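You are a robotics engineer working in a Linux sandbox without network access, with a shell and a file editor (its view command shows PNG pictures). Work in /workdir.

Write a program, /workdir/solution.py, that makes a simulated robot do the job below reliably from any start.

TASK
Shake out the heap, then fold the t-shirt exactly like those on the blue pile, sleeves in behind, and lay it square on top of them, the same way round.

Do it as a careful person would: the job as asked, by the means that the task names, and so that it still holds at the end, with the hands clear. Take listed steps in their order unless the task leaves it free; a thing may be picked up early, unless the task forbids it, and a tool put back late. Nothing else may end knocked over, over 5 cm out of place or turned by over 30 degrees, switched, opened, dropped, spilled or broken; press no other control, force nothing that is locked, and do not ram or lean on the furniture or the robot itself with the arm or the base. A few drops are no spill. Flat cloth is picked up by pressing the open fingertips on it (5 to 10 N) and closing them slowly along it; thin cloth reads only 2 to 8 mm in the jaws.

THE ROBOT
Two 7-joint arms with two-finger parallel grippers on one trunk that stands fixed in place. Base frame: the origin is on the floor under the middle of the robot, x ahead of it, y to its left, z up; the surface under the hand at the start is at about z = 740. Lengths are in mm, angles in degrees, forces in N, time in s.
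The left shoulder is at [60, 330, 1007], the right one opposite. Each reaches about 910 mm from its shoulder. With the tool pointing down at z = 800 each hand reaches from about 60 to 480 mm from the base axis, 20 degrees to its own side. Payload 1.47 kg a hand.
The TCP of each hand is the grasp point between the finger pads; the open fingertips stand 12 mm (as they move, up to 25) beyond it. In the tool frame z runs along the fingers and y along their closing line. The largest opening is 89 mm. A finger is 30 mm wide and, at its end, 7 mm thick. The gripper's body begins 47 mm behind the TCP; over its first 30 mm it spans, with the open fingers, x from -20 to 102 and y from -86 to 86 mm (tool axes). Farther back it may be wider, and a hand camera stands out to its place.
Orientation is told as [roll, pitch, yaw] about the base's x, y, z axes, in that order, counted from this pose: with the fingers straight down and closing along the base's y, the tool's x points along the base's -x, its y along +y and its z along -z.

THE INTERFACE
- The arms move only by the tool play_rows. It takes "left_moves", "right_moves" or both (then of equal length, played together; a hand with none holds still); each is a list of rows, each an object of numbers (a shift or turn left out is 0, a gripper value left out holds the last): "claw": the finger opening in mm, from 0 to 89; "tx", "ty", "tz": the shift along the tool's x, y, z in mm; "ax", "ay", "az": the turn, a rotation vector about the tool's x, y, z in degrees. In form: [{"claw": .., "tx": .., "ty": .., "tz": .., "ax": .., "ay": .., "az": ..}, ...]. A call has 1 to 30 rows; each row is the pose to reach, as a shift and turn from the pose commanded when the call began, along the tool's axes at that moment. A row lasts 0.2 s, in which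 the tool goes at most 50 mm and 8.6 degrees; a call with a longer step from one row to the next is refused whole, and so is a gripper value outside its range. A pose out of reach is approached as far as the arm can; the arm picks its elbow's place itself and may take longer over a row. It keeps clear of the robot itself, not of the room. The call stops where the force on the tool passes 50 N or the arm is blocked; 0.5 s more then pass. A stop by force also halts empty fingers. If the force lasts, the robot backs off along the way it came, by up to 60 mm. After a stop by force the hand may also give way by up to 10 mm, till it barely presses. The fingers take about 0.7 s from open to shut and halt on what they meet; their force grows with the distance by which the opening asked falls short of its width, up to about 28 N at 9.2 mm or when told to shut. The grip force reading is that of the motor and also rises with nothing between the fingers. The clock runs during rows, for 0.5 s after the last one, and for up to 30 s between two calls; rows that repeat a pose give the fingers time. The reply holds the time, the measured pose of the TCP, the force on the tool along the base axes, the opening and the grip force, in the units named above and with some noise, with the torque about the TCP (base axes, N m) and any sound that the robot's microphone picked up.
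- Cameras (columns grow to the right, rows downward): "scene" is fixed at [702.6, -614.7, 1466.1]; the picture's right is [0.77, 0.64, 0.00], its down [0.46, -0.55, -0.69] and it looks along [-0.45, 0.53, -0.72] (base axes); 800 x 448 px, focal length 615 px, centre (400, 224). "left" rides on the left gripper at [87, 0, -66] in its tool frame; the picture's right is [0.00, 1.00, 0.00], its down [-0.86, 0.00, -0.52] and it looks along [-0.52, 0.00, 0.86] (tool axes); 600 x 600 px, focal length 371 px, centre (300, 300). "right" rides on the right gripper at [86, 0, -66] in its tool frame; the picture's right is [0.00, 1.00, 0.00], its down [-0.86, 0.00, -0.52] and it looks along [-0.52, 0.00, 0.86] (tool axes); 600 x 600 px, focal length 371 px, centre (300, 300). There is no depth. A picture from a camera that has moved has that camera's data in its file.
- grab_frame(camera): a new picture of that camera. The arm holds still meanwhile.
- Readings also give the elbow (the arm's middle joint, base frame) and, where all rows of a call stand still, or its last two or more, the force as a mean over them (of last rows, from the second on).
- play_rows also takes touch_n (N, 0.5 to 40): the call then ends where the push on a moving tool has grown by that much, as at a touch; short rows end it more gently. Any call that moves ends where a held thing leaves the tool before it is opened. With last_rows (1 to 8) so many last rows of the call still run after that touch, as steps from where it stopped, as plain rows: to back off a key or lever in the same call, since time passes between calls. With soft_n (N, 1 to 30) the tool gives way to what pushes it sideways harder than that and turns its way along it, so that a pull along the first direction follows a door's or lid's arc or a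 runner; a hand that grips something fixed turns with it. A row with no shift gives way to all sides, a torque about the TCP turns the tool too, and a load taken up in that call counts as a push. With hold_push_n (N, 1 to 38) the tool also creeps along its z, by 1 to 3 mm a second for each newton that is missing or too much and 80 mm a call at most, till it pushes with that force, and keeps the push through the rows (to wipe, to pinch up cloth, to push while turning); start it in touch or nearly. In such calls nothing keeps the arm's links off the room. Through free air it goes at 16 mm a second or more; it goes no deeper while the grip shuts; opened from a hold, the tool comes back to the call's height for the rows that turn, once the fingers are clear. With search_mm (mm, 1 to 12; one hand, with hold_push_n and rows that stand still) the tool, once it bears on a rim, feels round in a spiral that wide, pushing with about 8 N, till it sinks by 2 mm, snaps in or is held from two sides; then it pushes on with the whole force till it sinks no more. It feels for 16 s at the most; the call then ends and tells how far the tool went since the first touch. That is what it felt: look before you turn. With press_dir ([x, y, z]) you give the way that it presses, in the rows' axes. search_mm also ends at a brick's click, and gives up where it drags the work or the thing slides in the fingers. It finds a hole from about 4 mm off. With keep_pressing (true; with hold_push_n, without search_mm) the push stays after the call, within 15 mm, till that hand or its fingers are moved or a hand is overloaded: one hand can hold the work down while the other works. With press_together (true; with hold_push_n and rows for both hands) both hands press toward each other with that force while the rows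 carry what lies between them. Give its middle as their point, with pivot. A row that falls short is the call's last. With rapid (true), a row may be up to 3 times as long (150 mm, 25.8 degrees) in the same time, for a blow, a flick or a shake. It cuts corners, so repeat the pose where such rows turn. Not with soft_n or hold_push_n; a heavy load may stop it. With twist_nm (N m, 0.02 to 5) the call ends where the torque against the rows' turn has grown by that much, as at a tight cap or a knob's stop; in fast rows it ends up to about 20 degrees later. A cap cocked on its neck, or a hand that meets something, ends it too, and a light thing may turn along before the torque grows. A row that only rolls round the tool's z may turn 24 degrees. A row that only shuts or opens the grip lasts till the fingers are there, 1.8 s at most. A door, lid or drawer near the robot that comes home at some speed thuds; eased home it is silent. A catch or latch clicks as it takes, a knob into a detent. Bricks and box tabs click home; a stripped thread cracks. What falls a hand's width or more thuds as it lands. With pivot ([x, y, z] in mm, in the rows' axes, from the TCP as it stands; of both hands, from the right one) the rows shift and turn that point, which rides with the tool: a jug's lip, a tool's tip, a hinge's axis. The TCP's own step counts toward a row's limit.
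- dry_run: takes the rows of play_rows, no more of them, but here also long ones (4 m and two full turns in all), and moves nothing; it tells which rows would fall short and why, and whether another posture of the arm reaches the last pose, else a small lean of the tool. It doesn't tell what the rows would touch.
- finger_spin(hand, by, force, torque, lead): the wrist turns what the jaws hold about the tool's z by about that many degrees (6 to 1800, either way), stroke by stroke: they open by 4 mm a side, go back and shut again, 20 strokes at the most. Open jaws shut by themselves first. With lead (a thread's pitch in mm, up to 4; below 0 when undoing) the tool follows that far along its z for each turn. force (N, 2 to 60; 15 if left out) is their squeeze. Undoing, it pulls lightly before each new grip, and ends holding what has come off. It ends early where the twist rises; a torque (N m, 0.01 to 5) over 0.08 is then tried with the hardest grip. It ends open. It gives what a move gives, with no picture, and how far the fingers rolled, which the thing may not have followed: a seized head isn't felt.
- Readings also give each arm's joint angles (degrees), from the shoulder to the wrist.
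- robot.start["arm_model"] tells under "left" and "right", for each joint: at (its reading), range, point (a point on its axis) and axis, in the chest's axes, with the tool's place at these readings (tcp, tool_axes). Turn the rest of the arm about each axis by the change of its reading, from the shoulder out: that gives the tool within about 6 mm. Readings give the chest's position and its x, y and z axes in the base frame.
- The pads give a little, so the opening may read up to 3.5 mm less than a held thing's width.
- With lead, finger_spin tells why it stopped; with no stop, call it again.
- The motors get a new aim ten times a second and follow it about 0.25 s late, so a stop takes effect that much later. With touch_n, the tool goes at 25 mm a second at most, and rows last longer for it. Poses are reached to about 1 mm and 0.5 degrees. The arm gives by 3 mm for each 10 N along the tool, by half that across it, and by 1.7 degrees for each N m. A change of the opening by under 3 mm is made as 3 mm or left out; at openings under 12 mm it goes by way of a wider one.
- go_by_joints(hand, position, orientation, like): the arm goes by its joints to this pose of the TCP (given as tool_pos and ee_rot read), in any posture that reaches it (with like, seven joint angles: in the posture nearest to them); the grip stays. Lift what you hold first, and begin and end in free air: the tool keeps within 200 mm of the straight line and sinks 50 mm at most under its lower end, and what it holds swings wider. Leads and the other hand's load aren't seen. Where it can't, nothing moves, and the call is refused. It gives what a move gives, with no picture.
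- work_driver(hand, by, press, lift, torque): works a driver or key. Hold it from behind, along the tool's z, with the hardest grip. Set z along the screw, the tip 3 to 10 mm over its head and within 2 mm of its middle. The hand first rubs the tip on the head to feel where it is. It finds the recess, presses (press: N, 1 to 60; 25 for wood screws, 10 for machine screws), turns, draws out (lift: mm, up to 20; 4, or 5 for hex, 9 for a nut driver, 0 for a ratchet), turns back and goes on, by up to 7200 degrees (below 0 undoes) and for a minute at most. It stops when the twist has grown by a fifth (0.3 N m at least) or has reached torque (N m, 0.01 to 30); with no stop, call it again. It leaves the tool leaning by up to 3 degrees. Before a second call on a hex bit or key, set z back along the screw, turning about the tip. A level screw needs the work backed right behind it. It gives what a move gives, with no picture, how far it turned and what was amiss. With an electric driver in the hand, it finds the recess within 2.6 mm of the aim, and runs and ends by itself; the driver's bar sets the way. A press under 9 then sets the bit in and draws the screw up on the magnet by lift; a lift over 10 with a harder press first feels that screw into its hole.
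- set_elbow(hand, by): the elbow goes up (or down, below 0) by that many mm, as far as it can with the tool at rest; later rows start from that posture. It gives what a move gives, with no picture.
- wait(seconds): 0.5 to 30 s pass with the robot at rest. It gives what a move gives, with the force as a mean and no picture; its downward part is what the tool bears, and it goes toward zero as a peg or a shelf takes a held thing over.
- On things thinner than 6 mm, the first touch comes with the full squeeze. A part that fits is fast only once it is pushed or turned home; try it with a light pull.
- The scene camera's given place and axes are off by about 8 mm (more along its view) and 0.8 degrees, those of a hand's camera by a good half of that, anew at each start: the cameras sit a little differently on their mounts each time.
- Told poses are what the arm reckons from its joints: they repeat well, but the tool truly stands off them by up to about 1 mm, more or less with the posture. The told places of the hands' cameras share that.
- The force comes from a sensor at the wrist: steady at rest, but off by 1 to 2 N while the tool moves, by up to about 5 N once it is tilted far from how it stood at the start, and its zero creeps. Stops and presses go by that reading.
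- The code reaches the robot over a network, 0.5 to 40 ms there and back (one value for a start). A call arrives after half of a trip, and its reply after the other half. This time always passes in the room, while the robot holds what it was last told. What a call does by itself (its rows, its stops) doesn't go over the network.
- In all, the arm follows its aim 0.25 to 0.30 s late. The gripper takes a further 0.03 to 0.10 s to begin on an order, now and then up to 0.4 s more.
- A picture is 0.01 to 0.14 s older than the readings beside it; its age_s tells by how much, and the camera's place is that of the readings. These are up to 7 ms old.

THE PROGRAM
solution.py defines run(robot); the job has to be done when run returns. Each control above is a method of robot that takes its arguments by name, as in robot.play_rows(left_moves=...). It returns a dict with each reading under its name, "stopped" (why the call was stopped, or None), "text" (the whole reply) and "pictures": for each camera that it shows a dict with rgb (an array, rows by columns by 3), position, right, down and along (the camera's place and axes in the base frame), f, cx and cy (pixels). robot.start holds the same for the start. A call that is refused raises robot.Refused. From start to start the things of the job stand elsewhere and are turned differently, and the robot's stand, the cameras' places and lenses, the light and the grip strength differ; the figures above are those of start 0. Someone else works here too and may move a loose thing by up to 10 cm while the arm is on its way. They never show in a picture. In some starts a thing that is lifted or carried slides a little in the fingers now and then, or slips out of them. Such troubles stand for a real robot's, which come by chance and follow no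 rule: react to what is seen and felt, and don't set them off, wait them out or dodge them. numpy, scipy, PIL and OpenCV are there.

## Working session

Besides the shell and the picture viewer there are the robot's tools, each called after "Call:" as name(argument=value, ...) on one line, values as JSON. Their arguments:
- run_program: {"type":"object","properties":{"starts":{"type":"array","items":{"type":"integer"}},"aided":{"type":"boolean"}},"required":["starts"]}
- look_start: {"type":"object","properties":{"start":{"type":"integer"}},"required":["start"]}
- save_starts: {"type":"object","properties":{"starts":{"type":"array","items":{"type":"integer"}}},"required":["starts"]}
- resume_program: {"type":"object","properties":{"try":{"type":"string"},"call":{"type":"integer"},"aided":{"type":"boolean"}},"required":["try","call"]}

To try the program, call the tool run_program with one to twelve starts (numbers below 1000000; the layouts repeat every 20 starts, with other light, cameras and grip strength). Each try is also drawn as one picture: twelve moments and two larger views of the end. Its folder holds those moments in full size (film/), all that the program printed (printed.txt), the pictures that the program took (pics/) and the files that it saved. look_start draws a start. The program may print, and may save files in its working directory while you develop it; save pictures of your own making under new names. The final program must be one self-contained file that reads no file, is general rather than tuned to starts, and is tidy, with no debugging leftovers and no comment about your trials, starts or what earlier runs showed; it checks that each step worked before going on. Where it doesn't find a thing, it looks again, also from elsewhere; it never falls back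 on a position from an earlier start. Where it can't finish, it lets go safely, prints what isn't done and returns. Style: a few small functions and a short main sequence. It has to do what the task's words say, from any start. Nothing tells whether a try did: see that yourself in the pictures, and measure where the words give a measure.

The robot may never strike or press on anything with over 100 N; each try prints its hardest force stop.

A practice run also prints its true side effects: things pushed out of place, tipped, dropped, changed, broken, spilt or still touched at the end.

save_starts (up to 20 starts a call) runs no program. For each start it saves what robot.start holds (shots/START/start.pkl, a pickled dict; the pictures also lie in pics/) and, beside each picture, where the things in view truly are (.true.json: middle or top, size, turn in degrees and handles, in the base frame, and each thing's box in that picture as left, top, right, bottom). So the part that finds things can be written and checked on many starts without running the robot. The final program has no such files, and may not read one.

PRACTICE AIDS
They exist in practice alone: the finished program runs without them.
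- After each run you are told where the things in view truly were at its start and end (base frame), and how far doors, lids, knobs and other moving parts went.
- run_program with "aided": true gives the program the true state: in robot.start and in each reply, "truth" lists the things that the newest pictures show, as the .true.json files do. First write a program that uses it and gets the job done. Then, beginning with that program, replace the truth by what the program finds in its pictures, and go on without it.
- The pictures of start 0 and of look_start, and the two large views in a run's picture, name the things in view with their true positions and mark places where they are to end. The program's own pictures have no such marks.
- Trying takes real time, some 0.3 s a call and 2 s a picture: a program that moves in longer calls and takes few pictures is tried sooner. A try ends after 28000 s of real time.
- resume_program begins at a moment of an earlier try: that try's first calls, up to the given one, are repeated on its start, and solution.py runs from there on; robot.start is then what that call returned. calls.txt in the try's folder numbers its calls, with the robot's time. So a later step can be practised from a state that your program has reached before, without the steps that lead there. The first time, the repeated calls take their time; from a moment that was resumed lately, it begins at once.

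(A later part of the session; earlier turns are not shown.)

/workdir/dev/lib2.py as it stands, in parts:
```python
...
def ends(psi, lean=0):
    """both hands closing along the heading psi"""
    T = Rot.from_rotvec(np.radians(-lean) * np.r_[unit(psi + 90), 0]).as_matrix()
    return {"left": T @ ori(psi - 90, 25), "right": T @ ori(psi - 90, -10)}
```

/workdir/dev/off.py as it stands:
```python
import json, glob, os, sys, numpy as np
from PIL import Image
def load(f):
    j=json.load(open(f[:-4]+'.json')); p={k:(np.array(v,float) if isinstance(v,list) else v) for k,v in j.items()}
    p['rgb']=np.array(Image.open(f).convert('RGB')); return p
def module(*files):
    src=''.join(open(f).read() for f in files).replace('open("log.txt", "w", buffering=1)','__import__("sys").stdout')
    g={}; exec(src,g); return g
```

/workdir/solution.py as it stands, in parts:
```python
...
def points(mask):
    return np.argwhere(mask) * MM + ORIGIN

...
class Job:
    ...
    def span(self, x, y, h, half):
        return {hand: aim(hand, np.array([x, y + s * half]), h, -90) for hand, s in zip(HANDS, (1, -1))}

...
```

View /tmp/m.png

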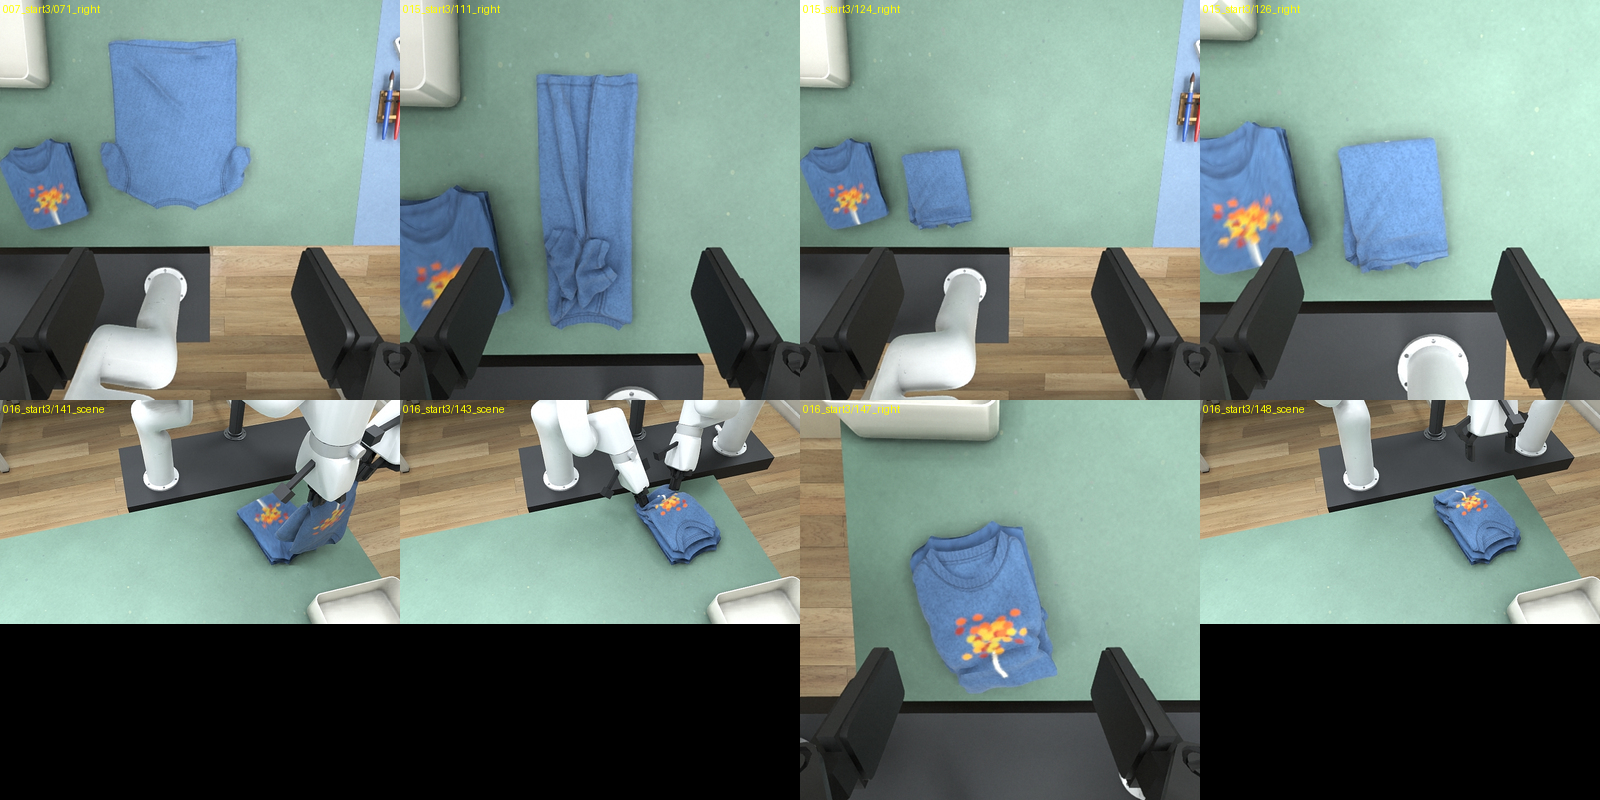

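```bash
mkdir -p /workdir/dev/src; cd /workdir/dev/src; cat > a_head.py <<'E'
"""Shake out a heaped T-shirt, fold it like those on the pile and lay it on top of them.

Places on the table are (x, y) in the base frame; heights (h) are those of the fingertips over the table.
"""
import cv2
import numpy as np
from scipy import ndimage as ndi
from scipy.optimize import least_squares, minimize
from scipy.spatial.transform import Rotation as Rot

HANDS = ("left", "right")
SHOULDER = {"left": np.array([60.0, 330.0, 1007.0]), "right": np.array([60.0, -330.0, 1007.0])}
DOWN = np.diag([-1.0, 1.0, -1.0])
TABLE = 740.0
TIP = 25.0  # from the TCP to the shut fingertips
# Plan views of the table: the place of their first cell, their size in cells, and mm per cell.
ORIGIN, GRID, MM = np.array([150.0, -950.0]), (380, 680), 2.0
# The outline of a T-shirt lying open, as (across, down from the collar).
HALF = [(0, 12), (54, 0), (136, 45), (235, 105), (192, 182), (160, 172), (160, 428)]
OUTLINE = np.array(HALF + [(-u, v) for u, v in HALF[:0:-1]], float)
BODY, LENGTH = HALF[-1]


class Mishap(Exception):
    """A step did not work."""


class Missed(Mishap):
    """The fingers shut on nothing; the shirt still lies as it did."""


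# ---------------------------------------------------------------- geometry

def heading(v):
    return np.degrees(np.arctan2(v[1], v[0]))


def unit(degrees):
    return np.array([np.cos(np.radians(degrees)), np.sin(np.radians(degrees))])


def wrap(angle, period=360):
    return (angle + period / 2) % period - period / 2


def distances(P, xy):
    return np.linalg.norm(P - xy, axis=-1)


class Frame:
    """Axes of a shirt on the table: u runs across it, v away from the collar, whose heading is given."""

    def __init__(self, origin, collar):
        self.origin, self.collar = np.array(origin, float), collar
        self.axes = np.array([unit(collar - 90), -unit(collar)])

    def xy(self, uv):
        return self.origin + np.asarray(uv, float) @ self.axes

    def uv(self, xy):
        return (np.asarray(xy, float) - self.origin) @ self.axes.T


def ori(toward, tilt=0, spin=0):
    """Tool axes with the fingers tilted toward a heading; the camera faces that heading plus the spin."""
    return Rot.from_euler("ZYZ", [toward, 180 - tilt, 180 - spin], degrees=True).as_matrix()


def tips(xy, h, R):
    """The pose that puts the fingertips h over a place."""
    return np.array([xy[0], xy[1], TABLE + h]) - TIP * R[:, 2], R


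def outward(hand, xy):
    return heading(xy - SHOULDER[hand][:2])


def in_reach(hand, p, R, limit=622):
    flange = p - 247 * R[:, 2] - SHOULDER[hand]
    along = flange @ R[:, 2]
    return np.hypot(along, np.linalg.norm(flange - along * R[:, 2]) - 76) < limit


def aim(hand, xy, h, face):
    """A pose for carrying: the camera faces the given heading, the tool tilts only as far as reach needs."""
    out = outward(hand, xy)
    for tilt in range(0, 66, 2):
        pose = tips(xy, h, ori(out, tilt, face - out))
        if in_reach(hand, *pose):
            return pose
    raise Mishap(f"a place is out of the {hand} hand's reach")


def pinch_aim(hand, xy, face, least_tilt=0):
    """Tool axes for pinching: both fingertips level, and facing as nearly the given way as reach allows."""
    out = outward(hand, xy)
    face = out + wrap(face - out)
    for k in np.linspace(0, 1, 6):
        for tilt in range(least_tilt, int(31 + 15 * k), 2):
            R = ori(face + k * (out - face), tilt)
            if in_reach(hand, *tips(xy, 0, R), 628):
                return R
    raise Mishap(f"a part of the shirt is out of the {hand} hand's reach")


def side_by_side(toward, lean=0):
    """Tool axes for two hands close together, both closing along a heading and leaning toward it."""
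    turn = Rot.from_rotvec(-np.radians(lean) * np.r_[unit(toward + 90), 0]).as_matrix()
    return {"left": turn @ ori(toward - 90, 25), "right": turn @ ori(toward - 90, -10)}


E
cat > b_see.py <<'E'
# ---------------------------------------------------------------- pictures

def project(pic, P):
    d = P - pic["position"]
    depth = np.maximum(d @ pic["along"], 1e-6)
    return np.array([pic["cx"] + pic["f"] * (d @ pic["right"]) / depth, pic["cy"] + pic["f"] * (d @ pic["down"]) / depth])


def corrected(pic, error):
    """A picture's data, put right for the turn and shift of the camera on its mount."""
    axes = np.array([pic["right"], pic["down"], pic["along"]])
    right, down, along = Rot.from_rotvec(error[:3], degrees=True).as_matrix() @ axes
    return dict(pic, position=pic["position"] + error[3:6] @ axes, right=right, down=down, along=along)


PLACES = np.moveaxis(np.indices(GRID), 0, 2) * MM + ORIGIN


def plan_view(pic, h=6.0):
    """The shares of red, green and blue on the level h, as seen from straight above; NaN where unseen."""
    u, v = project(pic, np.dstack([PLACES, np.full(GRID, TABLE + h)])).astype("f4") - 0.5
    rgb = cv2.GaussianBlur(pic["rgb"].astype("f4") + 1, (0, 0), 0.7)
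    rgb = cv2.remap(rgb, u, v, cv2.INTER_LINEAR, borderValue=(np.nan,) * 3)
    total = rgb.sum(2, keepdims=True)
    return rgb / np.where(total > 45, total, np.nan)


def print_mask(view):
    return view[..., 0] - view[..., 2] > 0.2


def cloth_mask(view, table):
    """Where the view is bluer than the table's colour, or shows the print."""
    red, green, blue = np.moveaxis(view - table, 2, 0)
    return ndi.binary_opening(ndi.binary_fill_holes((blue - green > 0.085) | print_mask(view)))


def blobs(mask, least=1500):
    labels, _ = ndi.label(mask)
    return [labels == k for k in np.flatnonzero(np.bincount(labels.ravel()) > least) if k]


def box_of(mask, collar):
    """The frame in the middle of a patch's tightest rectangle, near the given heading, and its size."""
    P = PLACES[mask]
    middle, _, angle = cv2.minAreaRect(P.astype("f4"))
    frame = Frame(middle, collar + wrap(angle - collar, 90))
    return frame, np.ptp(frame.uv(P), axis=0)


def tip_of(P, score):
    """A place just inside the cloth's best-scoring tip, and the heading in which that tip points."""
    end = P[score.argmax()]
    d = distances(P, end)
    return P[d < 32].mean(0), heading(end - P[d < 70].mean(0))


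def find_hem(P):
    """The frame in the middle of the hem and half its width, if the lower body lies spread out."""
    best, found = 0.84, None
    for down in range(0, 360, 10):
        a, b = (P[(P @ unit(down + side)).argmax()] for side in (45, -45))
        half = np.linalg.norm(a - b) / 2
        frame = Frame((a + b) / 2, heading(a - b) + 90)
        u, v = frame.uv(P).T
        inside = np.sum((v > -150) & (v < 5) & (abs(u) < BODY + 5)) * MM ** 2
        overlap = inside / (2 * BODY * 150 + np.sum(v > -150) * MM ** 2 - inside)
        if 0.85 * BODY < half < 1.1 * BODY and overlap > best:
            best, found = overlap, (frame, half)
    log("hem", best)  #dbg
    return found


def fit_outline(mask, start, folded=0):
    """The frame that lays the outline on the patch (but for a folded side), and the misfit of each point."""
    depth = (ndi.distance_transform_edt(~mask) - ndi.distance_transform_edt(mask)) * MM
    ring = np.vstack([np.linspace(a, b, int(distances(a, b) / 8), endpoint=False)
                      for a, b in zip(OUTLINE, np.roll(OUTLINE, -1, 0))])
    ring = ring[folded * ring[:, 0] < 60]

    def frame(x):
        return Frame(Frame(x[:2], x[2] / 4).xy([0, -LENGTH / 2]), x[2] / 4)

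    def misfit(x):
        return ndi.map_coordinates(depth, ((frame(x).xy(ring) - ORIGIN) / MM).T, order=1, mode="nearest")

    x = np.r_[start.xy([0, LENGTH / 2]), 4 * start.collar]
    for softness in (20, 6):
        simplex = x + np.vstack([np.zeros(3), 20 * np.eye(3)])
        x = minimize(lambda x: np.log1p((misfit(x) / softness) ** 2).mean(), x, method="Nelder-Mead",
                     options=dict(initial_simplex=simplex, xatol=0.3, fatol=1e-4)).x
    body = (abs(ring[:, 0]) < 110) | (ring[:, 1] > 230)
    log("fit", frame(x).origin, frame(x).collar, np.percentile(abs(misfit(x)[body]), [50, 80, 90, 95, 100]))  #dbg
    return frame(x), np.percentile(abs(misfit(x)[body]), 90)


def extent(U, side, v0, v1):
    """How far the cloth reaches to one side between two distances from the collar."""
    return (side * U[(U[:, 1] > v0) & (U[:, 1] < v1), 0]).max(initial=0)


E
cat > c_arms.py <<'E'
# ---------------------------------------------------------------- arms

class Arms:
    def __init__(self, robot):
        self.robot, self.last = robot, robot.start

    def pose(self, hand):
        turn = Rot.from_euler("xyz", self.last[hand + "_ee_rot"], degrees=True).as_matrix()
        return np.array(self.last[hand + "_tool_pos"], float), turn @ DOWN

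    def tip(self, hand):
        p, R = self.pose(hand)
        return p + TIP * R[:, 2] - [0, 0, TABLE]

    def holds(self, hand):
        return 1 < self.last[hand + "_gripper_width"] < 25

    def check_hold(self, hands):
        if not all(map(self.holds, hands)):
            raise Mishap("the shirt slipped out of the fingers")

    def travel(self, hand, p, R):
        """Go by the joints, into the plain elbow-up posture."""
        turn = Rot.from_matrix(R @ DOWN).as_euler("xyz", degrees=True)
        self.last = self.robot.go_by_joints(hand=hand, position=p.tolist(), orientation=turn.tolist(),
                                            like=[0, 0, 0, 80, 0, 80, 0])
        note(self, "joints", [hand])  #dbg

    def play(self, paths, claw=None, **how):
        """Play a list of poses for each hand, a row a pose."""
        grip = {} if claw is None else {"claw": claw}
        for first in range(0, max(map(len, paths.values())), 30):
            moves = {}
            for hand, path in paths.items():
                p0, R0 = self.pose(hand)
                rows = [[*(p - p0) @ R0, *Rot.from_matrix(R0.T @ R).as_rotvec(degrees=True)] for p, R in path[first:first + 30]]
                moves[hand + "_moves"] = [dict(zip(("tx", "ty", "tz", "ax", "ay", "az"), map(float, row)), **grip) for row in rows]
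            self.last = self.robot.play_rows(**moves, **how)
            note(self, " ".join(how) + ("" if claw is None else f" claw{claw}"), list(paths))  #dbg
            if self.last["stopped"] and "touch_n" in how:
                return
            if self.last["stopped"]:
                raise Mishap(self.last["stopped"])

    def move(self, ways, step=44, **how):
        """Move the hands together through their lists of poses, in straight lines."""
        now = {hand: self.pose(hand) for hand in ways}
        paths = {hand: [] for hand in ways}
        for poses in zip(*ways.values()):
            goal = dict(zip(ways, poses))
            shift = {hand: goal[hand][0] - now[hand][0] for hand in ways}
            turn = {hand: Rot.from_matrix(now[hand][1].T @ goal[hand][1]).as_rotvec() for hand in ways}
            n = 1 + int(max(max(np.linalg.norm(shift[hand]) / step, np.linalg.norm(turn[hand]) / np.radians(7.3)) for hand in ways))
            for hand, (p, R) in now.items():
                paths[hand] += [(p + shift[hand] * k / n, R @ Rot.from_rotvec(turn[hand] * k / n).as_matrix()) for k in range(1, n + 1)]
            now = goal
        self.play(paths, **how)
        if "touch_n" not in how and any(distances(self.pose(hand)[0], now[hand][0]) > 15 for hand in ways):
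            log(self.last["text"][-500:])  #dbg
            raise Mishap("a hand fell short of its aim")

    def move_both(self, poses, **how):
        self.move({hand: [pair[hand] for pair in poses] for hand in HANDS}, **how)

    def shift(self, shifts, **how):
        self.move({hand: [(self.pose(hand)[0] + d, self.pose(hand)[1])] for hand, d in shifts.items()}, **how)

    def grip(self, hands, claw, **how):
        self.play({hand: [self.pose(hand)] for hand in hands}, claw, **how)

    def pinch(self, goals, opening, above=40):
        """Press the open fingertips on the cloth at each hand's place, and shut them along it."""
        for hand, (xy, R) in reversed(goals.items()):
            h = above + 40 if in_reach(hand, *tips(xy, above + 40, R), 635) else above
            self.move({hand: [tips(xy, h, R)]}, claw=opening)
        self.move({hand: [tips(xy, above, R)] for hand, (xy, R) in goals.items()})
        for hand, (xy, R) in goals.items():
            self.move({hand: [tips(xy, -15, R)]}, touch_n=3)
            self.grip([hand], 0, hold_push_n=7, press_dir=(-R[2]).tolist())
        if any(self.last[hand + "_grasp_force"] < 15 for hand in goals):
            self.grip(goals, 0)
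        if not all(map(self.holds, goals)):
            self.let_go(goals)
            raise Missed("the fingers did not get hold of the shirt")

    def shake(self, hands, times, drop=120):
        poses = {hand: self.pose(hand) for hand in hands}
        self.play({hand: ([(p - [0, 0, drop], R)] * 2 + [(p, R)] * 2) * times for hand, (p, R) in poses.items()}, rapid=True)
        self.check_hold(hands)

    def let_go(self, hands, opening=36):
        self.grip(hands, opening)
        self.shift({hand: [0, 0, 40] - 50 * self.pose(hand)[1][:, 2] for hand in hands})


E
cat > d_scene.py <<'E'
# ---------------------------------------------------------------- the table and what is on it

class Scene:
    """Finds the pile, the free part of the table and the shirt with the right hand's camera."""

    def __init__(self, arms):
        self.arms, self.error = arms, np.zeros(6)
        arms.travel("left", *tips((300, 520), 340, ori(30, 10)))
        arms.travel("right", *tips((408, -150), 565, ori(0, 20)))
        self.top = 40.0
        self.find_pile([(408, -150), (408, -20), (408, -350)])
        self.calibrate()
        self.find_pile([(408, min(self.pile.origin[1] - 170, -40)), (408, -150), (408, -20)])
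        self.find_room()

    def look(self, xy, h=565, R=ori(0, 20)):
        self.arms.move({"right": [tips(xy, h, R)]}, claw=89)
        got = self.arms.robot.grab_frame(camera="right")
        keep(got, corrected(got["pictures"]["right"], self.error), h)  #dbg
        return corrected(got["pictures"]["right"], self.error)

    def find_pile(self, viewpoints):
        """The pile is the squarest blue patch of a folded shirt's size that has a print on top."""
        for xy in viewpoints:
            pic = self.look(xy)
            top, foot = plan_view(pic, self.top), plan_view(pic, 0)
            self.colour = np.nanmedian(foot[60:280], axis=(0, 1))
            best = 0.8
            for patch in blobs(cloth_mask(top, self.colour) & cloth_mask(foot, self.colour)):
                printed = PLACES[patch & print_mask(top)]
                if len(printed) > 300 and not np.isnan(top[ndi.binary_dilation(patch, iterations=3)]).any():
                    frame, size = box_of(patch, heading(PLACES[patch].mean(0) - printed.mean(0)))
                    fill = patch.sum() * MM ** 2 / size.prod()
                    log("pile?", frame.origin, frame.collar, size, fill)  #dbg
                    if fill > best and 150 < size.min() and size.max() < 300:
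                        best, self.pile, self.size, self.pile_mask = fill, frame, size, patch
            if best > 0.8:
                return
        raise Mishap("the pile was not found")

    def calibrate(self):
        """Find how the camera sits on its mount, and the pile's height, from several views of its print."""
        middle, views = self.pile.origin, []
        near = np.array([middle[0] - 20, min(middle[1], 80)])
        for face, tilt, h, dy in ((-40, 25, 300, 0), (40, 25, 300, 0), (120, 25, 300, -50), (40, 10, 450, -100)):
            pic = self.look(near + [0, dy], h, ori(face, tilt))
            printed = PLACES[print_mask(plan_view(pic, self.top)) & (distances(PLACES, middle) < 115)]
            if len(printed) > 300:
                views.append((pic, project(pic, np.r_[printed.mean(0), TABLE + self.top]), len(printed)))
        whole = 0.85 * max((area for _, _, area in views), default=0)
        views = [(pic, pixel) for pic, pixel, area in views if area > whole]

        def misfit(x):
            errors = [(project(corrected(pic, x), x[6:]) - pixel) / 0.4 for pic, pixel in views]
            return np.r_[np.ravel(errors), x[:3] / 0.5, x[3:6] / 5]

        if len(views) >= 3:
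            fit = least_squares(misfit, np.r_[np.zeros(6), middle, TABLE + self.top])
            log("calibration", len(views), fit.x, fit.cost)  #dbg
            if fit.cost < 25:
                self.error, self.top = fit.x[:6], fit.x[8] - TABLE

    def find_room(self):
        """The table's near edge, and how far it is free to the left and to the right of the heap."""
        x, y = np.moveaxis(PLACES, 2, 0)
        self.left = y[self.pile_mask].min()
        view = plan_view(self.look((408, min(self.left - 280, -300))), 0)
        bare = distances(view, self.colour) < 0.035
        self.edge = x[:, 0][np.argmax(bare[:, (y[0] < self.left) & (y[0] > self.left - 500)].mean(1) > 0.5)]
        other = ~bare & ~np.isnan(view[..., 0]) & (x > self.edge + 20) & (x < self.edge + 520)
        self.right = self.left - 850
        cloth = blobs(cloth_mask(view, self.colour) & (y < self.left) & (y > self.left - 600))
        for thing in blobs(ndi.binary_opening(other & ~ndi.binary_dilation(sum(cloth, np.zeros(GRID)), iterations=12), iterations=2), 150):
            if y[thing].mean() > self.left - 300:
                self.left = min(self.left, y[thing].min())
            else:
                self.right = max(self.right, y[thing].max())
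        log("room", self.edge, self.left, self.right)  #dbg

    def shirt(self):
        """The patch that the shirt covers, and whether its print shows."""
        self.arms.move({"left": [tips((380, self.left + 330), 340, ori(-15, 10))]}, claw=89)
        room = (PLACES[..., 0] > self.edge - 20) & (PLACES[..., 1] > self.right + 10)
        for dy in (-270, -150, -450):
            view = plan_view(self.look((self.edge + 218, min(self.left + dy, -220))))
            patches = sorted(blobs(cloth_mask(view, self.colour) & room), key=lambda patch: np.sum(patch & ~self.pile_mask))
            for patch in patches[:-1]:
                if (patch & self.pile_mask).any():
                    self.pile_mask, self.left = patch, min(self.left, PLACES[patch][:, 1].min() + 5)
            rest = blobs(patches[-1] & ~ndi.binary_dilation(self.pile_mask, iterations=5)) if patches else []
            if rest:
                mask = max(rest, key=np.sum)
                return mask, np.sum(mask & print_mask(view)) > 60
        raise Mishap("the shirt was not found")


E
cat > e_spread.py <<'E'
# ---------------------------------------------------------------- shaking out

def string_out(arms, scene, xy, points_to, above=45):
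    """Hang the shirt up by one tip, shake it and draw it out along the table; returns where that tip ends."""
    out = outward("right", xy)
    face = out + wrap(points_to - out, 180)
    arms.pinch({"right": (xy, pinch_aim("right", xy, face))}, 50, above)
    x, y = scene.edge + 260, min(scene.left - 85, -130)
    start = max(y - 490, scene.right + 130)
    arms.move({"right": [aim("right", xy, 250, face), aim("right", np.array([x, y - 280]), 560, -30)]})
    arms.shake(["right"], 2)
    arms.move({"right": [aim("right", np.array([x, y]), h, -30) for y, h in ((start, 540), (y - 330, 340), (y, 30))]})
    arms.let_go(["right"])
    return np.array([x, y])


def spanned(x, y, h, half):
    return {hand: aim(hand, np.array([x, y + side * half]), h, -90) for hand, side in zip(HANDS, (1, -1))}


def hang_up(arms, ends, x, y, h):
    """Lift the shirt by two places (the left hand's first), draw it taut and shake it; returns half the span."""
    face = heading(ends[1] - ends[0])
    arms.pinch({hand: (xy, pinch_aim(hand, xy, face)) for hand, xy in zip(HANDS, ends)}, 50)
    half = min(0.47 * distances(*ends), 185)
    lifted = {hand: aim(hand, 0.85 * xy + 0.15 * np.mean(ends, 0), 130, face) for hand, xy in zip(HANDS, ends)}
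    arms.move_both([lifted, spanned(x, y, h, half)])
    arms.shake(HANDS, 1)
    arms.shift({"left": [0, 265 - half, 0], "right": [0, half - 265, 0]}, touch_n=2.5)
    half = (arms.tip("left") - arms.tip("right"))[1] / 2
    log("SPAN", 2 * half)  #dbg
    arms.move_both([spanned(x, y, h, half - 10)])
    arms.shake(HANDS, 1)
    return half - 4


def stretch_out(arms, scene, ends):
    """Lay the shirt down toward the robot, stretched between two tips; returns where they end."""
    x, y = scene.edge, scene.left - 295
    half = hang_up(arms, sorted(ends, key=lambda xy: xy @ unit(-80)), x + 290, y, 440)
    arms.move_both([spanned(x + dx, y, h, half) for dx, h in ((450, 370), (330, 240), (110, 25))])
    arms.let_go(HANDS)
    return np.array([[x + 110, y + half], [x + 110, y - half]])


def lay_by_hem(arms, scene, ends):
    """Lay the shirt down away from the robot, held by the corners of its hem."""
    x, y = scene.edge, scene.left - 250
    half = hang_up(arms, ends, x + 230, y, 490)
    arms.move_both([spanned(x + dx, y, h, half) for dx, h in ((60, 470), (60, 395), (490, 18))])
    arms.let_go(HANDS)


def lies_open(mask):
    """The shirt's frame, if it lies open with its collar toward the robot."""
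    frame, misfit = fit_outline(mask, Frame(PLACES[mask].mean(0) - [LENGTH / 2, 0], 180))
    U = frame.uv(PLACES[mask])
    sleeves = [extent(U, side, 85, 115) for side in (1, -1)]
    log("open", misfit, sleeves)  #dbg
    return frame if misfit < 12 and min(sleeves) > BODY + 10 else None


def shake_out(arms, scene):
    """Regrasp and shake the shirt until it lies open and face down, with its collar toward the robot."""
    done, held = [None], None
    for _ in range(20):
        mask, face_up = scene.shirt()
        P = PLACES[mask]
        if done[-1] == "hem" and not face_up and lies_open(mask):
            return
        hem = find_hem(P) if done[-1] and done[-2:] != ["hem", "hem"] else None
        log("STATE", done, face_up, hem and (hem[0].origin.round(), round(hem[0].collar), round(hem[1])))  #dbg
        far = tip_of(P, distances(P, P.mean(0) if held is None else np.mean(np.atleast_2d(held), 0)))
        try:
            if hem:
                frame, half = hem
                side = -1 if face_up else 1  # the side that the left hand has to hold
                if abs(wrap(heading(side * frame.axes[0]) - 80)) < 65:
                    lay_by_hem(arms, scene, frame.xy([[side * (half - 16), -15], [side * (16 - half), -15]]))
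                    step, held = "hem", None
                else:
                    step, held = "string", string_out(arms, scene, *tip_of(P, frame.uv(P) @ [side, -0.3]))
            elif done[-1] == "string" and distances(far[0], held) > 330:
                step, held = "stretch", stretch_out(arms, scene, [tip_of(P, distances(P, far[0]))[0], far[0]])
            elif done[-1] == "stretch":
                thick = max(held, key=lambda end: np.sum(distances(P, end) < 110))
                end = tip_of(P, P @ [-0.3, np.sign(thick[1] - held[:, 1].mean())])[0]
                step, held = "restretch", stretch_out(arms, scene, [end, tip_of(P, P[:, 0])[0]])
            else:
                step, held = "string", string_out(arms, scene, *far, 45 if done[-1] else 70)
        except Mishap as trouble:
            log("MISHAP", trouble)  #dbg
            put_down(arms, scene)
            step, held = "mishap", None
        done.append(step)
    raise Mishap("the shirt does not come to lie open")


def put_down(arms, scene):
    """Open both hands; what hangs from them is first lowered onto the free part of the table."""
    if any(arms.holds(hand) and arms.tip(hand)[2] > 120 for hand in HANDS):
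        arms.move_both([spanned(scene.edge + 260, scene.left - 290, h, 110) for h in (470, 90)])
    arms.let_go(HANDS)


E
cat > f_fold.py <<'E'
# ---------------------------------------------------------------- folding and stacking

def arc(frame, start, end, R, rise):
    """Poses that carry a pinched place over in an arch, from one (u, v) to another."""
    start, end = np.array(start, float), np.array(end, float)
    return [tips(frame.xy(start + (end - start) * (1 - np.cos(t)) / 2),
                 4 + rise * t / np.pi + 0.35 * distances(start, end) * np.sin(t), R) for t in np.linspace(0, np.pi, 9)[1:]]


def fold_side(arms, frame, U, side, width):
    """Carry one side with its sleeve over onto the back, and keep hold of it."""
    starts = {"left": (min(extent(U, side, 85, 115) - 22, 195), 108), "right": (extent(U, side, 390, 415) - 12, 408)}
    lines = {"left": width / 2 + 16, "right": width / 2 + 8}
    xy = {hand: frame.xy([side * u, v]) for hand, (u, v) in starts.items()}
    R = {"left": pinch_aim("left", xy["left"], outward("left", xy["left"]), 30),
         "right": pinch_aim("right", xy["right"], frame.collar - 180)}
    log("fold", side, starts)  #dbg
    arms.pinch({hand: (xy[hand], R[hand]) for hand in HANDS}, 32)
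    arms.move({hand: arc(frame, (side * u, v), (side * (2 * lines[hand] - u + 8), v), R[hand], 16)
               for hand, (u, v) in starts.items()}, step=25)
    arms.check_hold(HANDS)


def fold_left(arms, scene, width):
    """Fold the left side in, and slide the shirt so that the left hand will reach the other sleeve."""
    mask, _ = scene.shirt()
    frame = lies_open(mask)
    if not frame:
        raise Mishap("the shirt no longer lies open")
    fold_side(arms, frame, frame.uv(PLACES[mask]), 1, width)
    slide = np.array([np.clip(scene.edge + 35 - frame.origin[0], -80, 0),
                      np.clip(min(scene.left - 125, -215) - frame.origin[1], 0, 140), 0])
    arms.shift({"right": [0, 0, -25]}, touch_n=2)
    arms.shift({hand: slide for hand in HANDS}, step=15)
    arms.let_go(HANDS, 30)
    return Frame(frame.origin + slide[:2], frame.collar)


def fold_right(arms, scene, guess, width):
    mask, _ = scene.shirt()
    frame, misfit = fit_outline(mask, guess, folded=1)
    U = frame.uv(PLACES[mask])
    log("left fold", misfit, [extent(U, 1, v, v + 20) for v in range(30, 420, 60)])  #dbg
    if misfit > 16 or abs(extent(U, 1, 0, LENGTH) - width / 2) > 25:
        raise Mishap("the first side is not folded straight")
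    fold_side(arms, frame, U, -1, width)
    arms.shift({"right": [0, 0, -25]}, touch_n=2)
    arms.let_go(HANDS, 30)
    return frame


def folded_box(scene, size):
    """The frame and size of the partly folded shirt, which has to be about as large as given."""
    mask, _ = scene.shirt()
    frame, found = box_of(mask, 180)
    U = frame.uv(PLACES[mask])
    log("box", frame.origin, frame.collar, found, mask.sum() * MM ** 2 / found.prod(), [(extent(U, 1, v, v + 20), extent(U, -1, v, v + 20)) for v in np.arange(-found[1] / 2 + 30, found[1] / 2 - 15, 60)])  #dbg
    if np.abs(found - size).max() > 35:
        raise Mishap("a fold did not come out at the size of those on the pile")
    return frame, U, found[1] / 2


def pinch_end(arms, frame, U, end, inside, opening):
    """Pinch both corners of the folded shirt's far end; returns the (u, v) that the hands hold."""
    places = {hand: (side * (extent(U, side, end - 45, end - 15) - 22), end - inside) for hand, side in zip(HANDS, (1, -1))}
    R = side_by_side(frame.collar - 180)
    arms.pinch({hand: (frame.xy(places[hand]), R[hand]) for hand in HANDS}, opening)
    return places


def fold_half(arms, scene, size):
    frame, U, end = folded_box(scene, (size[0], LENGTH))
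    places = pinch_end(arms, frame, U, end, 12, 44)
    R = side_by_side(frame.collar - 180)
    arms.move({hand: arc(frame, (u, v), (u, 2 * (size[1] + 20 - end) - v), R[hand], 30) for hand, (u, v) in places.items()}, step=25)
    arms.check_hold(HANDS)
    arms.let_go(HANDS, 30)


def stack(arms, scene, size):
    """Lift the folded shirt by its fold and lay it, collar first and front up, on the pile."""
    arms.move({"left": [tips((300, 520), 340, ori(30, 10))]})
    scene.find_pile([(408, min(scene.pile.origin[1] - 170, -40)), (408, -150), (408, -20)])
    frame, U, end = folded_box(scene, size)
    places = pinch_end(arms, frame, U, end, 8, 44)
    hang = 2 * end - 15

    def poses(frame, side, v, h, toward, lean=0):
        R = side_by_side(toward, lean)
        return {hand: tips(frame.xy([side * places[hand][0], v]), h, R[hand]) for hand in HANDS}

    pile, top, stop = scene.pile, scene.top, end - 17
    lift = [poses(frame, 1, end - 8 - hang * (1 - np.cos(t)), 5 + hang * np.sin(t), frame.collar - 180) for t in np.radians([30, 60, 85])]
    over = [poses(frame, 1, end - hang, hang + 100, frame.collar - 180), poses(pile, -1, stop - hang - 12, hang + 100, pile.collar)]
    arms.move_both(lift + over, step=25)
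    arms.check_hold(HANDS)
    lay = [poses(pile, -1, stop - hang * (1 - np.cos(t)), top + 22 + hang * np.sin(t), pile.collar, 35 * np.cos(t)) for t in np.radians([75, 60, 45, 30, 15, 0])]
    arms.move_both([poses(pile, -1, stop - hang - 12, top + hang, pile.collar)] + lay, step=25)
    arms.check_hold(HANDS)
    arms.let_go(HANDS, 30)
    arms.move({"left": [tips((300, 520), 340, ori(30, 10))]})  #dbg
    scene.look((pile.origin[0] - 20, min(pile.origin[1] - 30, 80)), 320, ori(0, 25))  #dbg
    log("RESULT", result(pile))  #dbg


def with_retries(step, *args):
    """Do a step, looking anew and trying again while the fingers miss the cloth."""
    for _ in range(2):
        try:
            return step(*args)
        except Missed as trouble:
            log("MISSED", trouble)  #dbg
            continue
    return step(*args)


def run(robot):
    arms = Arms(robot)
    scene = Scene(arms)
    size = np.array([189, 229])
    for _ in range(2):
        try:
            shake_out(arms, scene)
            frame = with_retries(fold_left, arms, scene, size[0])
            with_retries(fold_right, arms, scene, frame, size[0])
            with_retries(fold_half, arms, scene, size)
            with_retries(stack, arms, scene, size)
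            return
        except Mishap as trouble:
            log("RESTART", trouble)  #dbg
            put_down(arms, scene)
            return  #dbg
E
cat > z_dbg.py <<'E'


import time, builtins, traceback
_log = open("log.txt", "w", buffering=1)
_S = dict(n=0, t0=time.time(), truth=None)
def _r(v):
    if isinstance(v, (np.ndarray, float, np.floating)): return np.round(v, 2).tolist()
    if isinstance(v, (list, tuple)): return [_r(x) for x in v]
    if isinstance(v, dict): return {k: _r(x) for k, x in v.items()}
    return v
def log(*a):
    builtins.print(*map(_r, a), file=_log)
def note(arms, what, hands):
    l = arms.last
    _S["n"] += 1
    log(f"#{_S['n']} [{time.time()-_S['t0']:.0f}s {l['time_s']:.0f}] {what} {str(l['stopped'] or '')[:110].replace('the force on the tool changed by as much as was asked','touch')}", *[f"| {h[0]} {arms.tip(h).round().astype(int).tolist()} F{l[h+'_wrist_force']} w{l[h+'_gripper_width']} g{l[h+'_grasp_force']:.0f} j{l[h+'_joint angles'][6]:.0f}" for h in hands])
def keep(got, pic, h):
    _S["n"] += 1
    t = next((t for t in got.get("truth") or [] if "own_corners" in t), None)
    _S["truth"] = got.get("truth")
    log(f"#{_S['n']} look", t and (t["own_corners"], t["neck"], t["lies_open"], t["top_z"]))
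    u, v = project(pic, np.dstack([PLACES, np.full(GRID, TABLE + (6 if h > 500 else 45))])).astype("f4") - 0.5
    out = cv2.remap(pic["rgb"], u, v, cv2.INTER_LINEAR)
    cv2.imwrite(f"raw_{_S['n']:03d}.png", out[..., ::-1])
    if t:
        for k, p in enumerate(t["own_corners"] + [t["neck"]]):
            i, j = ((np.array(p[:2]) - ORIGIN) / MM).astype(int)
            cv2.circle(out, (int(j), int(i)), 4, [(255, 0, 0), (255, 0, 0), (255, 255, 0), (255, 255, 0), (255, 255, 255)][k], 1)
    cv2.imwrite(f"plan_{_S['n']:03d}.png", out[..., ::-1])
def result(pile):
    T = _S["truth"] or []
    t = next((t for t in T if "own_corners" in t), None)
    p = max((t for t in T if t["name"].startswith("folded")), key=lambda t: t["centre"][2], default=None)
    if not (t and p): return T
    f = Frame(p["centre"][:2], p["yaw"] + 90)
    return dict(corners=f.uv(np.array(t["corners"])[:, :2]).round(), neck=f.uv(t["neck"][:2]).round(), own=f.uv(np.array(t["own_corners"])[:, :2]).round(), top=t["top_z"], est=[f.uv(pile.origin).round(), round(wrap(pile.collar - f.collar))])
_run = run
def run(robot):
    try:
        _run(robot)
    except Exception:
        log(traceback.format_exc())
        print("EXC")
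E
cd /workdir; cat > dev/build.py <<'E'
import sys, glob, re
src = "".join(open(f).read() for f in sorted(glob.glob("/workdir/dev/src/[a-y]_*.py")))
if sys.argv[1:] == ["final"]:
    src = "".join(l for l in src.splitlines(True) if "#dbg" not in l)
    src = re.sub(r"except (\w+) as trouble:\n(?=(?:(?!trouble).*\n){4})", r"except \1:\n", src)
else:
    src += open("/workdir/dev/src/z_dbg.py").read()
    for f in sys.argv[1:]: src += open(f).read()
compile(src, "solution.py", "exec")
open("/workdir/solution.py", "w").write(src)
print(len(src.splitlines()), "lines")
E
python3 dev/build.py
cat > /tmp/t.py <<'E'
import sys; sys.path.insert(0,'dev')
from off import *
globals().update(module('solution.py'))
for f in sorted(glob.glob('runs/018_start*/pics/*right.png'))+sorted(glob.glob('runs/007_start3/pics/*right.png'))[-3:]:
    p=load(f)
    if p['position'][2]<1380: continue
    v=plan_view(p); col=np.nanmedian(v[60:280],axis=(0,1))
    m=max(blobs(cloth_mask(v,col)&(PLACES[...,1]>-700)&(PLACES[...,1]<-85)&(PLACES[...,0]>195)),key=np.sum)
    print(f[5:],col.round(3),m.sum(),(m&print_mask(v)).sum(),end=' ')
    h=find_hem(PLACES[m])
    if h: print('   ',h[0].origin,h[0].collar,h[1]); lies_open(m)
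E
python3 /tmp/t.py
```

```text
683 lines
018_start1/pics/005_right.png [0.318 0.363 0.317] 7048 0 hem 0.84
018_start1/pics/020_right.png [0.318 0.363 0.317] 7053 0 hem 0.84
018_start1/pics/037_right.png [0.318 0.363 0.317] 10228 0 hem 0.84
018_start1/pics/052_right.png [0.318 0.363 0.317] 9888 680 hem 0.84
018_start1/pics/076_right.png [0.317 0.362 0.317] 22474 27 hem 0.98
    [ 527. -326.] 189.32953964269808 141.8767070381886
fit [109.35, -395.86] 190.47 [5.48, 104.75, 113.73, 114.84, 116.42]
open 113.73 [0.0, 0.0]
018_start1/pics/099_right.png [0.317 0.362 0.317] 22840 0 hem 0.84
018_start4/pics/005_right.png [0.304 0.37  0.324] 5666 0 hem 0.84
018_start4/pics/020_right.png [0.304 0.37  0.324] 5680 0 hem 0.84
018_start4/pics/035_right.png [0.304 0.37  0.324] 11446 13 hem 0.84
018_start4/pics/050_right.png [0.304 0.37  0.324] 13105 28 hem 0.84
018_start4/pics/073_right.png [0.304 0.37  0.324] 13241 26 hem 0.84
018_start4/pics/097_right.png [0.302 0.368 0.325] 26475 0 hem 0.94
    [ 278. -343.] -4.9090621386555 163.6001222493431
fit [204.63, -412.66] 194.46 [6.89, 29.55, 69.45, 80.46, 89.25]
open 69.45 [119.76, 136.36]
007_start3/pics/036_right.png [0.298 0.365 0.336] 11644 9 hem 0.84
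007_start3/pics/053_right.png [0.296 0.365 0.336] 26119 0 hem 1.01
    [ 568. -389.] 178.5217273433111 155.05160431288675
fit [145.08, -372.4] 177.89 [2.8, 90.77, 106.8, 110.0, 112.0]
open 106.8 [74.65, 107.44]
007_start3/pics/071_right.png [0.294 0.363 0.336] 34026 0 hem 1.0
    [ 719. -360.] 181.10170611520638 156.02884348735012
fit [295.06, -360.68] 179.39 [2.78, 4.46, 4.84, 5.67, 9.26]
open 4.84 [191.92, 186.12]
```

```bash
cd /workdir; python3 - <<'E'
import re
f='dev/src/b_see.py'; s=open(f).read()
s=s.replace("""    return ndi.binary_opening(ndi.binary_fill_holes((blue - green > 0.085) | print_mask(view)))""","""    printed = ndi.binary_closing(ndi.binary_dilation(print_mask(view)), iterations=3)
    return ndi.binary_opening(ndi.binary_fill_holes((blue - green > 0.085) | printed))""")
s=s.replace("for down in range(0, 360, 10):","for down in range(-100, 101, 10):")
open(f,'w').write(s)
E
python3 dev/build.py; python3 /tmp/t.py | grep -A3 -E "076|097"
```

```text
684 lines
018_start1/pics/076_right.png [0.317 0.362 0.317] 23303 495 hem 0.98
    [ 527. -326.] 189.32953964269808 141.8767070381886
fit [109.33, -395.63] 190.46 [5.54, 104.07, 111.77, 114.71, 116.4]
open 111.77 [0.0, 0.0]
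--
018_start4/pics/097_right.png [0.302 0.368 0.325] 26475 0 hem 0.91
    [ 603. -295.] 191.62216796356955 143.95138068111746
fit [204.63, -412.66] 194.46 [6.89, 29.55, 69.45, 80.46, 89.25]
open 69.45 [119.76, 136.36]
```

Call:
run_program(starts=[3,13], aided=true)

```text
start 3: the program ran to its end; ended at 225 s after 107 calls; force stops 0; side effects: none; picture: runs/019_start3/film.png
truly, at the start (base frame, mm): blue painting t-shirt middle [518.0, -291.0, 772.0], its own corners (two of the hem, then the upper outer ends) [[439.0, -295.0, 741.0], [511.0, -286.0, 741.0], [568.0, -389.0, 741.0], [463.0, -214.0, 741.0]], the middle of its top edge [602.0, -313.0, 745.0], 20% lying open; folded painting t-shirt middle [371.0, -23.0, 771.0], turned -75.0 degrees; folded painting t-shirt middle [381.0, -10.0, 750.0], turned -78.0 degrees
truly, at the end (base frame, mm): blue painting t-shirt middle [465.0, -311.0, 746.0], its own corners (two of the hem, then the upper outer ends) [[642.0, -163.0, 751.0], [705.0, -373.0, 747.0], [442.0, -483.0, 741.0], [349.0, -208.0, 753.0]], the middle of its top edge [279.0, -366.0, 742.0], 82% lying open

start 13: the program ran to its end; ended at 467 s after 200 calls; force stops 0; side effects: none; picture: runs/019_start13/film.png
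truly, at the start (base frame, mm): blue painting t-shirt middle [615.0, -213.0, 775.0], its own corners (two of the hem, then the upper outer ends) [[608.0, -256.0, 741.0], [588.0, -207.0, 742.0], [606.0, -97.0, 741.0], [673.0, -252.0, 741.0]], the middle of its top edge [616.0, -183.0, 796.0], 18% lying open; folded painting t-shirt middle [468.0, 146.0, 771.0], turned -84.0 degrees
truly, at the end (base frame, mm): blue painting t-shirt middle [568.0, -266.0, 746.0], its own corners (two of the hem, then the upper outer ends) [[750.0, -140.0, 762.0], [813.0, -346.0, 747.0], [531.0, -441.0, 741.0], [441.0, -155.0, 741.0]], the middle of its top edge [376.0, -302.0, 742.0], 79% lying open
EXC
```

```bash
cd /workdir; for s in 3 13; do grep -v '^#' runs/019_start$s/log.txt | cut -c1-200 | grep -v '^hem\|^fit'; done; tail -22 runs/019_start3/log.txt | cut -c1-200; cat > dev/plans.py <<'E'
import sys
from PIL import Image, ImageDraw
n=int(sys.argv[1]); sc=float(sys.argv[2]); fs=sys.argv[3:]
box=(90,0,560,350)
w,h=int((box[2]-box[0])*sc),int((box[3]-box[1])*sc)
M=Image.new('RGB',(w*n,h*((len(fs)+n-1)//n)))
for k,f in enumerate(fs):
    i=Image.open(f).convert('RGB').crop(box).resize((w,h),Image.LANCZOS)
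    ImageDraw.Draw(i).text((3,h-12),f.replace('runs/','').replace('.png','').replace('start','s').replace('plan_',''),fill=(255,255,0))
    M.paste(i,((k%n)*w,(k//n)*h))
M.save('/tmp/m.png')
E
python3 dev/plans.py 6 0.55 $(ls runs/019_start3/plan_*.png | tail -n +7) $(ls runs/019_start13/plan_*.png| tail -n +7)
```

```text
pile? [368.73, -15.52] 13.45 [177.35, 218.58] 0.85
calibration 4 [-0.14, 0.02, -0.03, 3.25, 2.5, -2.56, 333.79, -30.73, 778.02] 0.9
pile? [367.6, -16.97] 13.45 [177.6, 219.59] 0.82
room 180.0 -124.0 -876.0
STATE [None] False None
STATE [None, 'string'] False None
SPAN 459.49
STATE [None, 'string', 'stretch'] True None
SPAN 458.25
STATE [None, 'string', 'stretch', 'restretch'] False [[541.0, -415.0], 183, 145]
SPAN 297.1
open 5.66 [185.51, 182.51]
open 5.57 [185.6, 182.42]
fold 1 {'left': [163.6, 108], 'right': [147.45, 408]}
left fold 10.18 [121.99, 172.81, 176.49, 133.17, 117.51, 104.43, 107.74]
RESTART the first side is not folded straight
pile? [460.97, 140.43] 4.09 [173.99, 216.02] 0.84
calibration 4 [-0.22, 0.23, -0.08, -1.94, -0.39, -1.29, 430.16, 143.22, 769.35] 0.43
pile? [465.69, 147.43] 5.19 [180.35, 221.27] 0.83
room 288.0 -42.0 -782.0
STATE [None] False None
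STATE [None, 'string'] False None
STATE [None, 'string', 'string'] False None
SPAN 462.8
STATE [None, 'string', 'string', 'stretch'] False None
SPAN 414.74
STATE [None, 'string', 'string', 'stretch', 'restretch'] False None
STATE [None, 'string', 'string', 'stretch', 'restretch', 'string'] False None
SPAN 441.47
STATE [None, 'string', 'string', 'stretch', 'restretch', 'string', 'stretch'] False [[561.0, -348.0], 172, 155]
SPAN 336.26
STATE [None, 'string', 'string', 'stretch', 'restretch', 'string', 'stretch', 'hem'] True [[692.0, -96.0], 256, 142]
STATE [None, 'string', 'string', 'stretch', 'restretch', 'string', 'stretch', 'hem', 'string'] True None
SPAN 473.11
STATE [None, 'string', 'string', 'stretch', 'restretch', 'string', 'stretch', 'hem', 'string', 'stretch'] False [[678.0, -322.0], 179, 154]
SPAN 299.49
open 6.53 [189.19, 191.11]
open 7.31 [188.88, 191.4]
fold 1 {'left': [166.88, 108], 'right': [146.54, 408]}
left fold 7.88 [113.69, 152.37, 151.21, 105.44, 98.94, 97.8, 92.77]
RESTART the first side is not folded straight
er_width: 36.0
right_grasp_force: 0.0
right_joint angles: [4.8, 12.8, -3.3, 25.0, 0.2, 121.8, 1.8]
right_elbow: [175.9, -323.2, 1281.0]
right hand out of reach, approached as far as the arm can: row 3 (row 3: the arm is stretched; short by 21.0 mm and 0.0 degrees)
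left joints allow a turn about the tool's z of: [160.0, -260.0]
right joints allow a turn about the tool's z of: [170.0, -180.0]
chest position: [-0.0, 0.2, 1006.9]
chest axes: [[1.0, 0.0, 0.0], [0.0, 1.0, -0.0001], [0.0, 0.0001, 1.0]]
Traceback (most recent call last):
  File "solution.py", line 634, in run
    with_retries(fold_right, arms, scene, frame, size[0])
    ~~~~~~~~~~~~^^^^^^^^^^^^^^^^^^^^^^^^^^^^^^^^^^^^^^^^^
  File "solution.py", line 619, in with_retries
    return step(*args)
  File "solution.py", line 554, in fold_right
    raise Mishap("the first side is not folded straight")
<run_path>.Mishap: the first side is not folded straight

During handling of the above exception, another exception occurred:

Traceback (most recent call last):
  File "solution.py", line 681, in run
    _run(robot)
    ~~~~^^^^^^^
  File "solution.py", line 640, in run
    put_down(arms, scene)
    ~~~~~~~~^^^^^^^^^^^^^
  File "solution.py", line 507, in put_down
    arms.let_go(HANDS)
    ~~~~~~~~~~~^^^^^^^
  File "solution.py", line 306, in let_go
    self.shift({hand: [0, 0, 40] - 50 * self.pose(hand)[1][:, 2] for hand in hands})
    ~~~~~~~~~~^^^^^^^^^^^^^^^^^^^^^^^^^^^^^^^^^^^^^^^^^^^^^^^^^^^^^^^^^^^^^^^^^^^^^^
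  File "solution.py", line 279, in shift
    self.move({hand: [(self.pose(hand)[0] + d, self.pose(hand)[1])] for hand, d in shifts.items()}, **how)
    ~~~~~~~~~^^^^^^^^^^^^^^^^^^^^^^^^^^^^^^^^^^^^^^^^^^^^^^^^^^^^^^^^^^^^^^^^^^^^^^^^^^^^^^^^^^^^^^^^^^^^^
  File "solution.py", line 273, in move
    raise Mishap("a hand fell short of its aim")
<run_path>.Mishap: a hand fell short of its aim

open 5.57 [185.6, 182.42]
fold 1 {'left': [163.6, 108], 'right': [147.45, 408]}
#91 [552s 193]  claw32  | r [677, -223, 79] F[0.4, 0.3, -0.2] w32.4 g0 j6
#92 [555s 196]  claw32  | l [379, -211, 82] F[-0.3, 0.0, 0.2] w31.6 g0 j26
#93 [557s 198]   | l [378, -210, 40] F[0.1, 0.1, 0.3] w31.6 g0 j30 | r [678, -222, 41] F[0.4, 0.1, 0.6] w32.4 g0 j6
#94 [564s 200] touch_n stopped in row 2 (left hand): touch; the commanded pose now li | l [377, -210, 8] F[0.0, 0.1, 1.4] w31.6 g0 j32
#95 [573s 202] hold_push_n press_dir claw0  | l [377, -211, 8] F[-0.8, 0.0, 7.0] w4.0 g28 j32
#96 [586s 204] touch_n stopped in row 2 (right hand): touch; the commanded pose now l | r [678, -221, 2] F[0.5, 0.2, 1.5] w32.4 g0 j6
#97 [595s 206] hold_push_n press_dir claw0  | r [679, -221, 2] F[-1.1, -0.3, 7.2] w2.8 g27 j6
#98 [612s 209]   | l [379, -308, 19] F[0.5, 0.4, 0.4] w4.0 g28 j30 | r [678, -304, 16] F[0.3, 0.2, 0.5] w2.8 g28 j-2
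#99 [619s 210] touch_n stopped in row 1 (right hand): touch; the commanded pose now l | r [679, -303, 6] F[0.3, 0.4, 2.0] w2.8 g28 j-2
#100 [634s 214]   | l [322, -182, 19] F[0.1, 0.5, 0.2] w4.0 g28 j41 | r [621, -177, 6] F[0.1, 0.3, 1.2] w2.8 g28 j12
#101 [638s 215]  claw30  | l [322, -182, 19] F[0.1, 0.6, 0.3] w30.0 g0 j41 | r [621, -178, 6] F[0.0, 0.0, 0.9] w29.6 g0 j11
#102 [641s 216]   | l [309, -160, 102] F[0.1, 0.1, 0.2] w30.0 g0 j28 | r [621, -178, 96] F[0.0, 0.3, 0.3] w29.6 g0 j12
#103 [643s 219]  claw89  | l [380, 205, 340] F[-0.1, -0.2, 0.3] w88.8 g0 j7
#104 [646s 222]  claw89  | r [399, -394, 566] F[0.7, 0.7, 0.2] w88.8 g0 j-3
#105 look [[[642.0, -163.0, 751.0], [705.0, -373.0, 747.0], [442.0, -483.0, 741.0], [349.0, -208.0, 753.0]], [279.0, -366.0, 742.0], 0.82, 772.0]
fit [261.29, -373.6] 200.08 [2.94, 6.81, 10.18, 12.2, 15.84]
left fold 10.18 [121.99, 172.81, 176.49, 133.17, 117.51, 104.43, 107.74]
RESTART the first side is not folded straight
#106 [648s 223]  claw36  | l [380, 206, 340] F[0.3, 0.1, 0.6] w35.6 g0 j7 | r [399, -395, 566] F[0.2, 0.4, 0.4] w35.6 g0 j-3
#107 [649s 225]   | l [371, 208, 430] F[0.2, 0.3, 0.2] w35.6 g0 j7 | r [382, -394, 654] F[-0.1, 0.3, 0.8] w35.6 g0 j-9
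```

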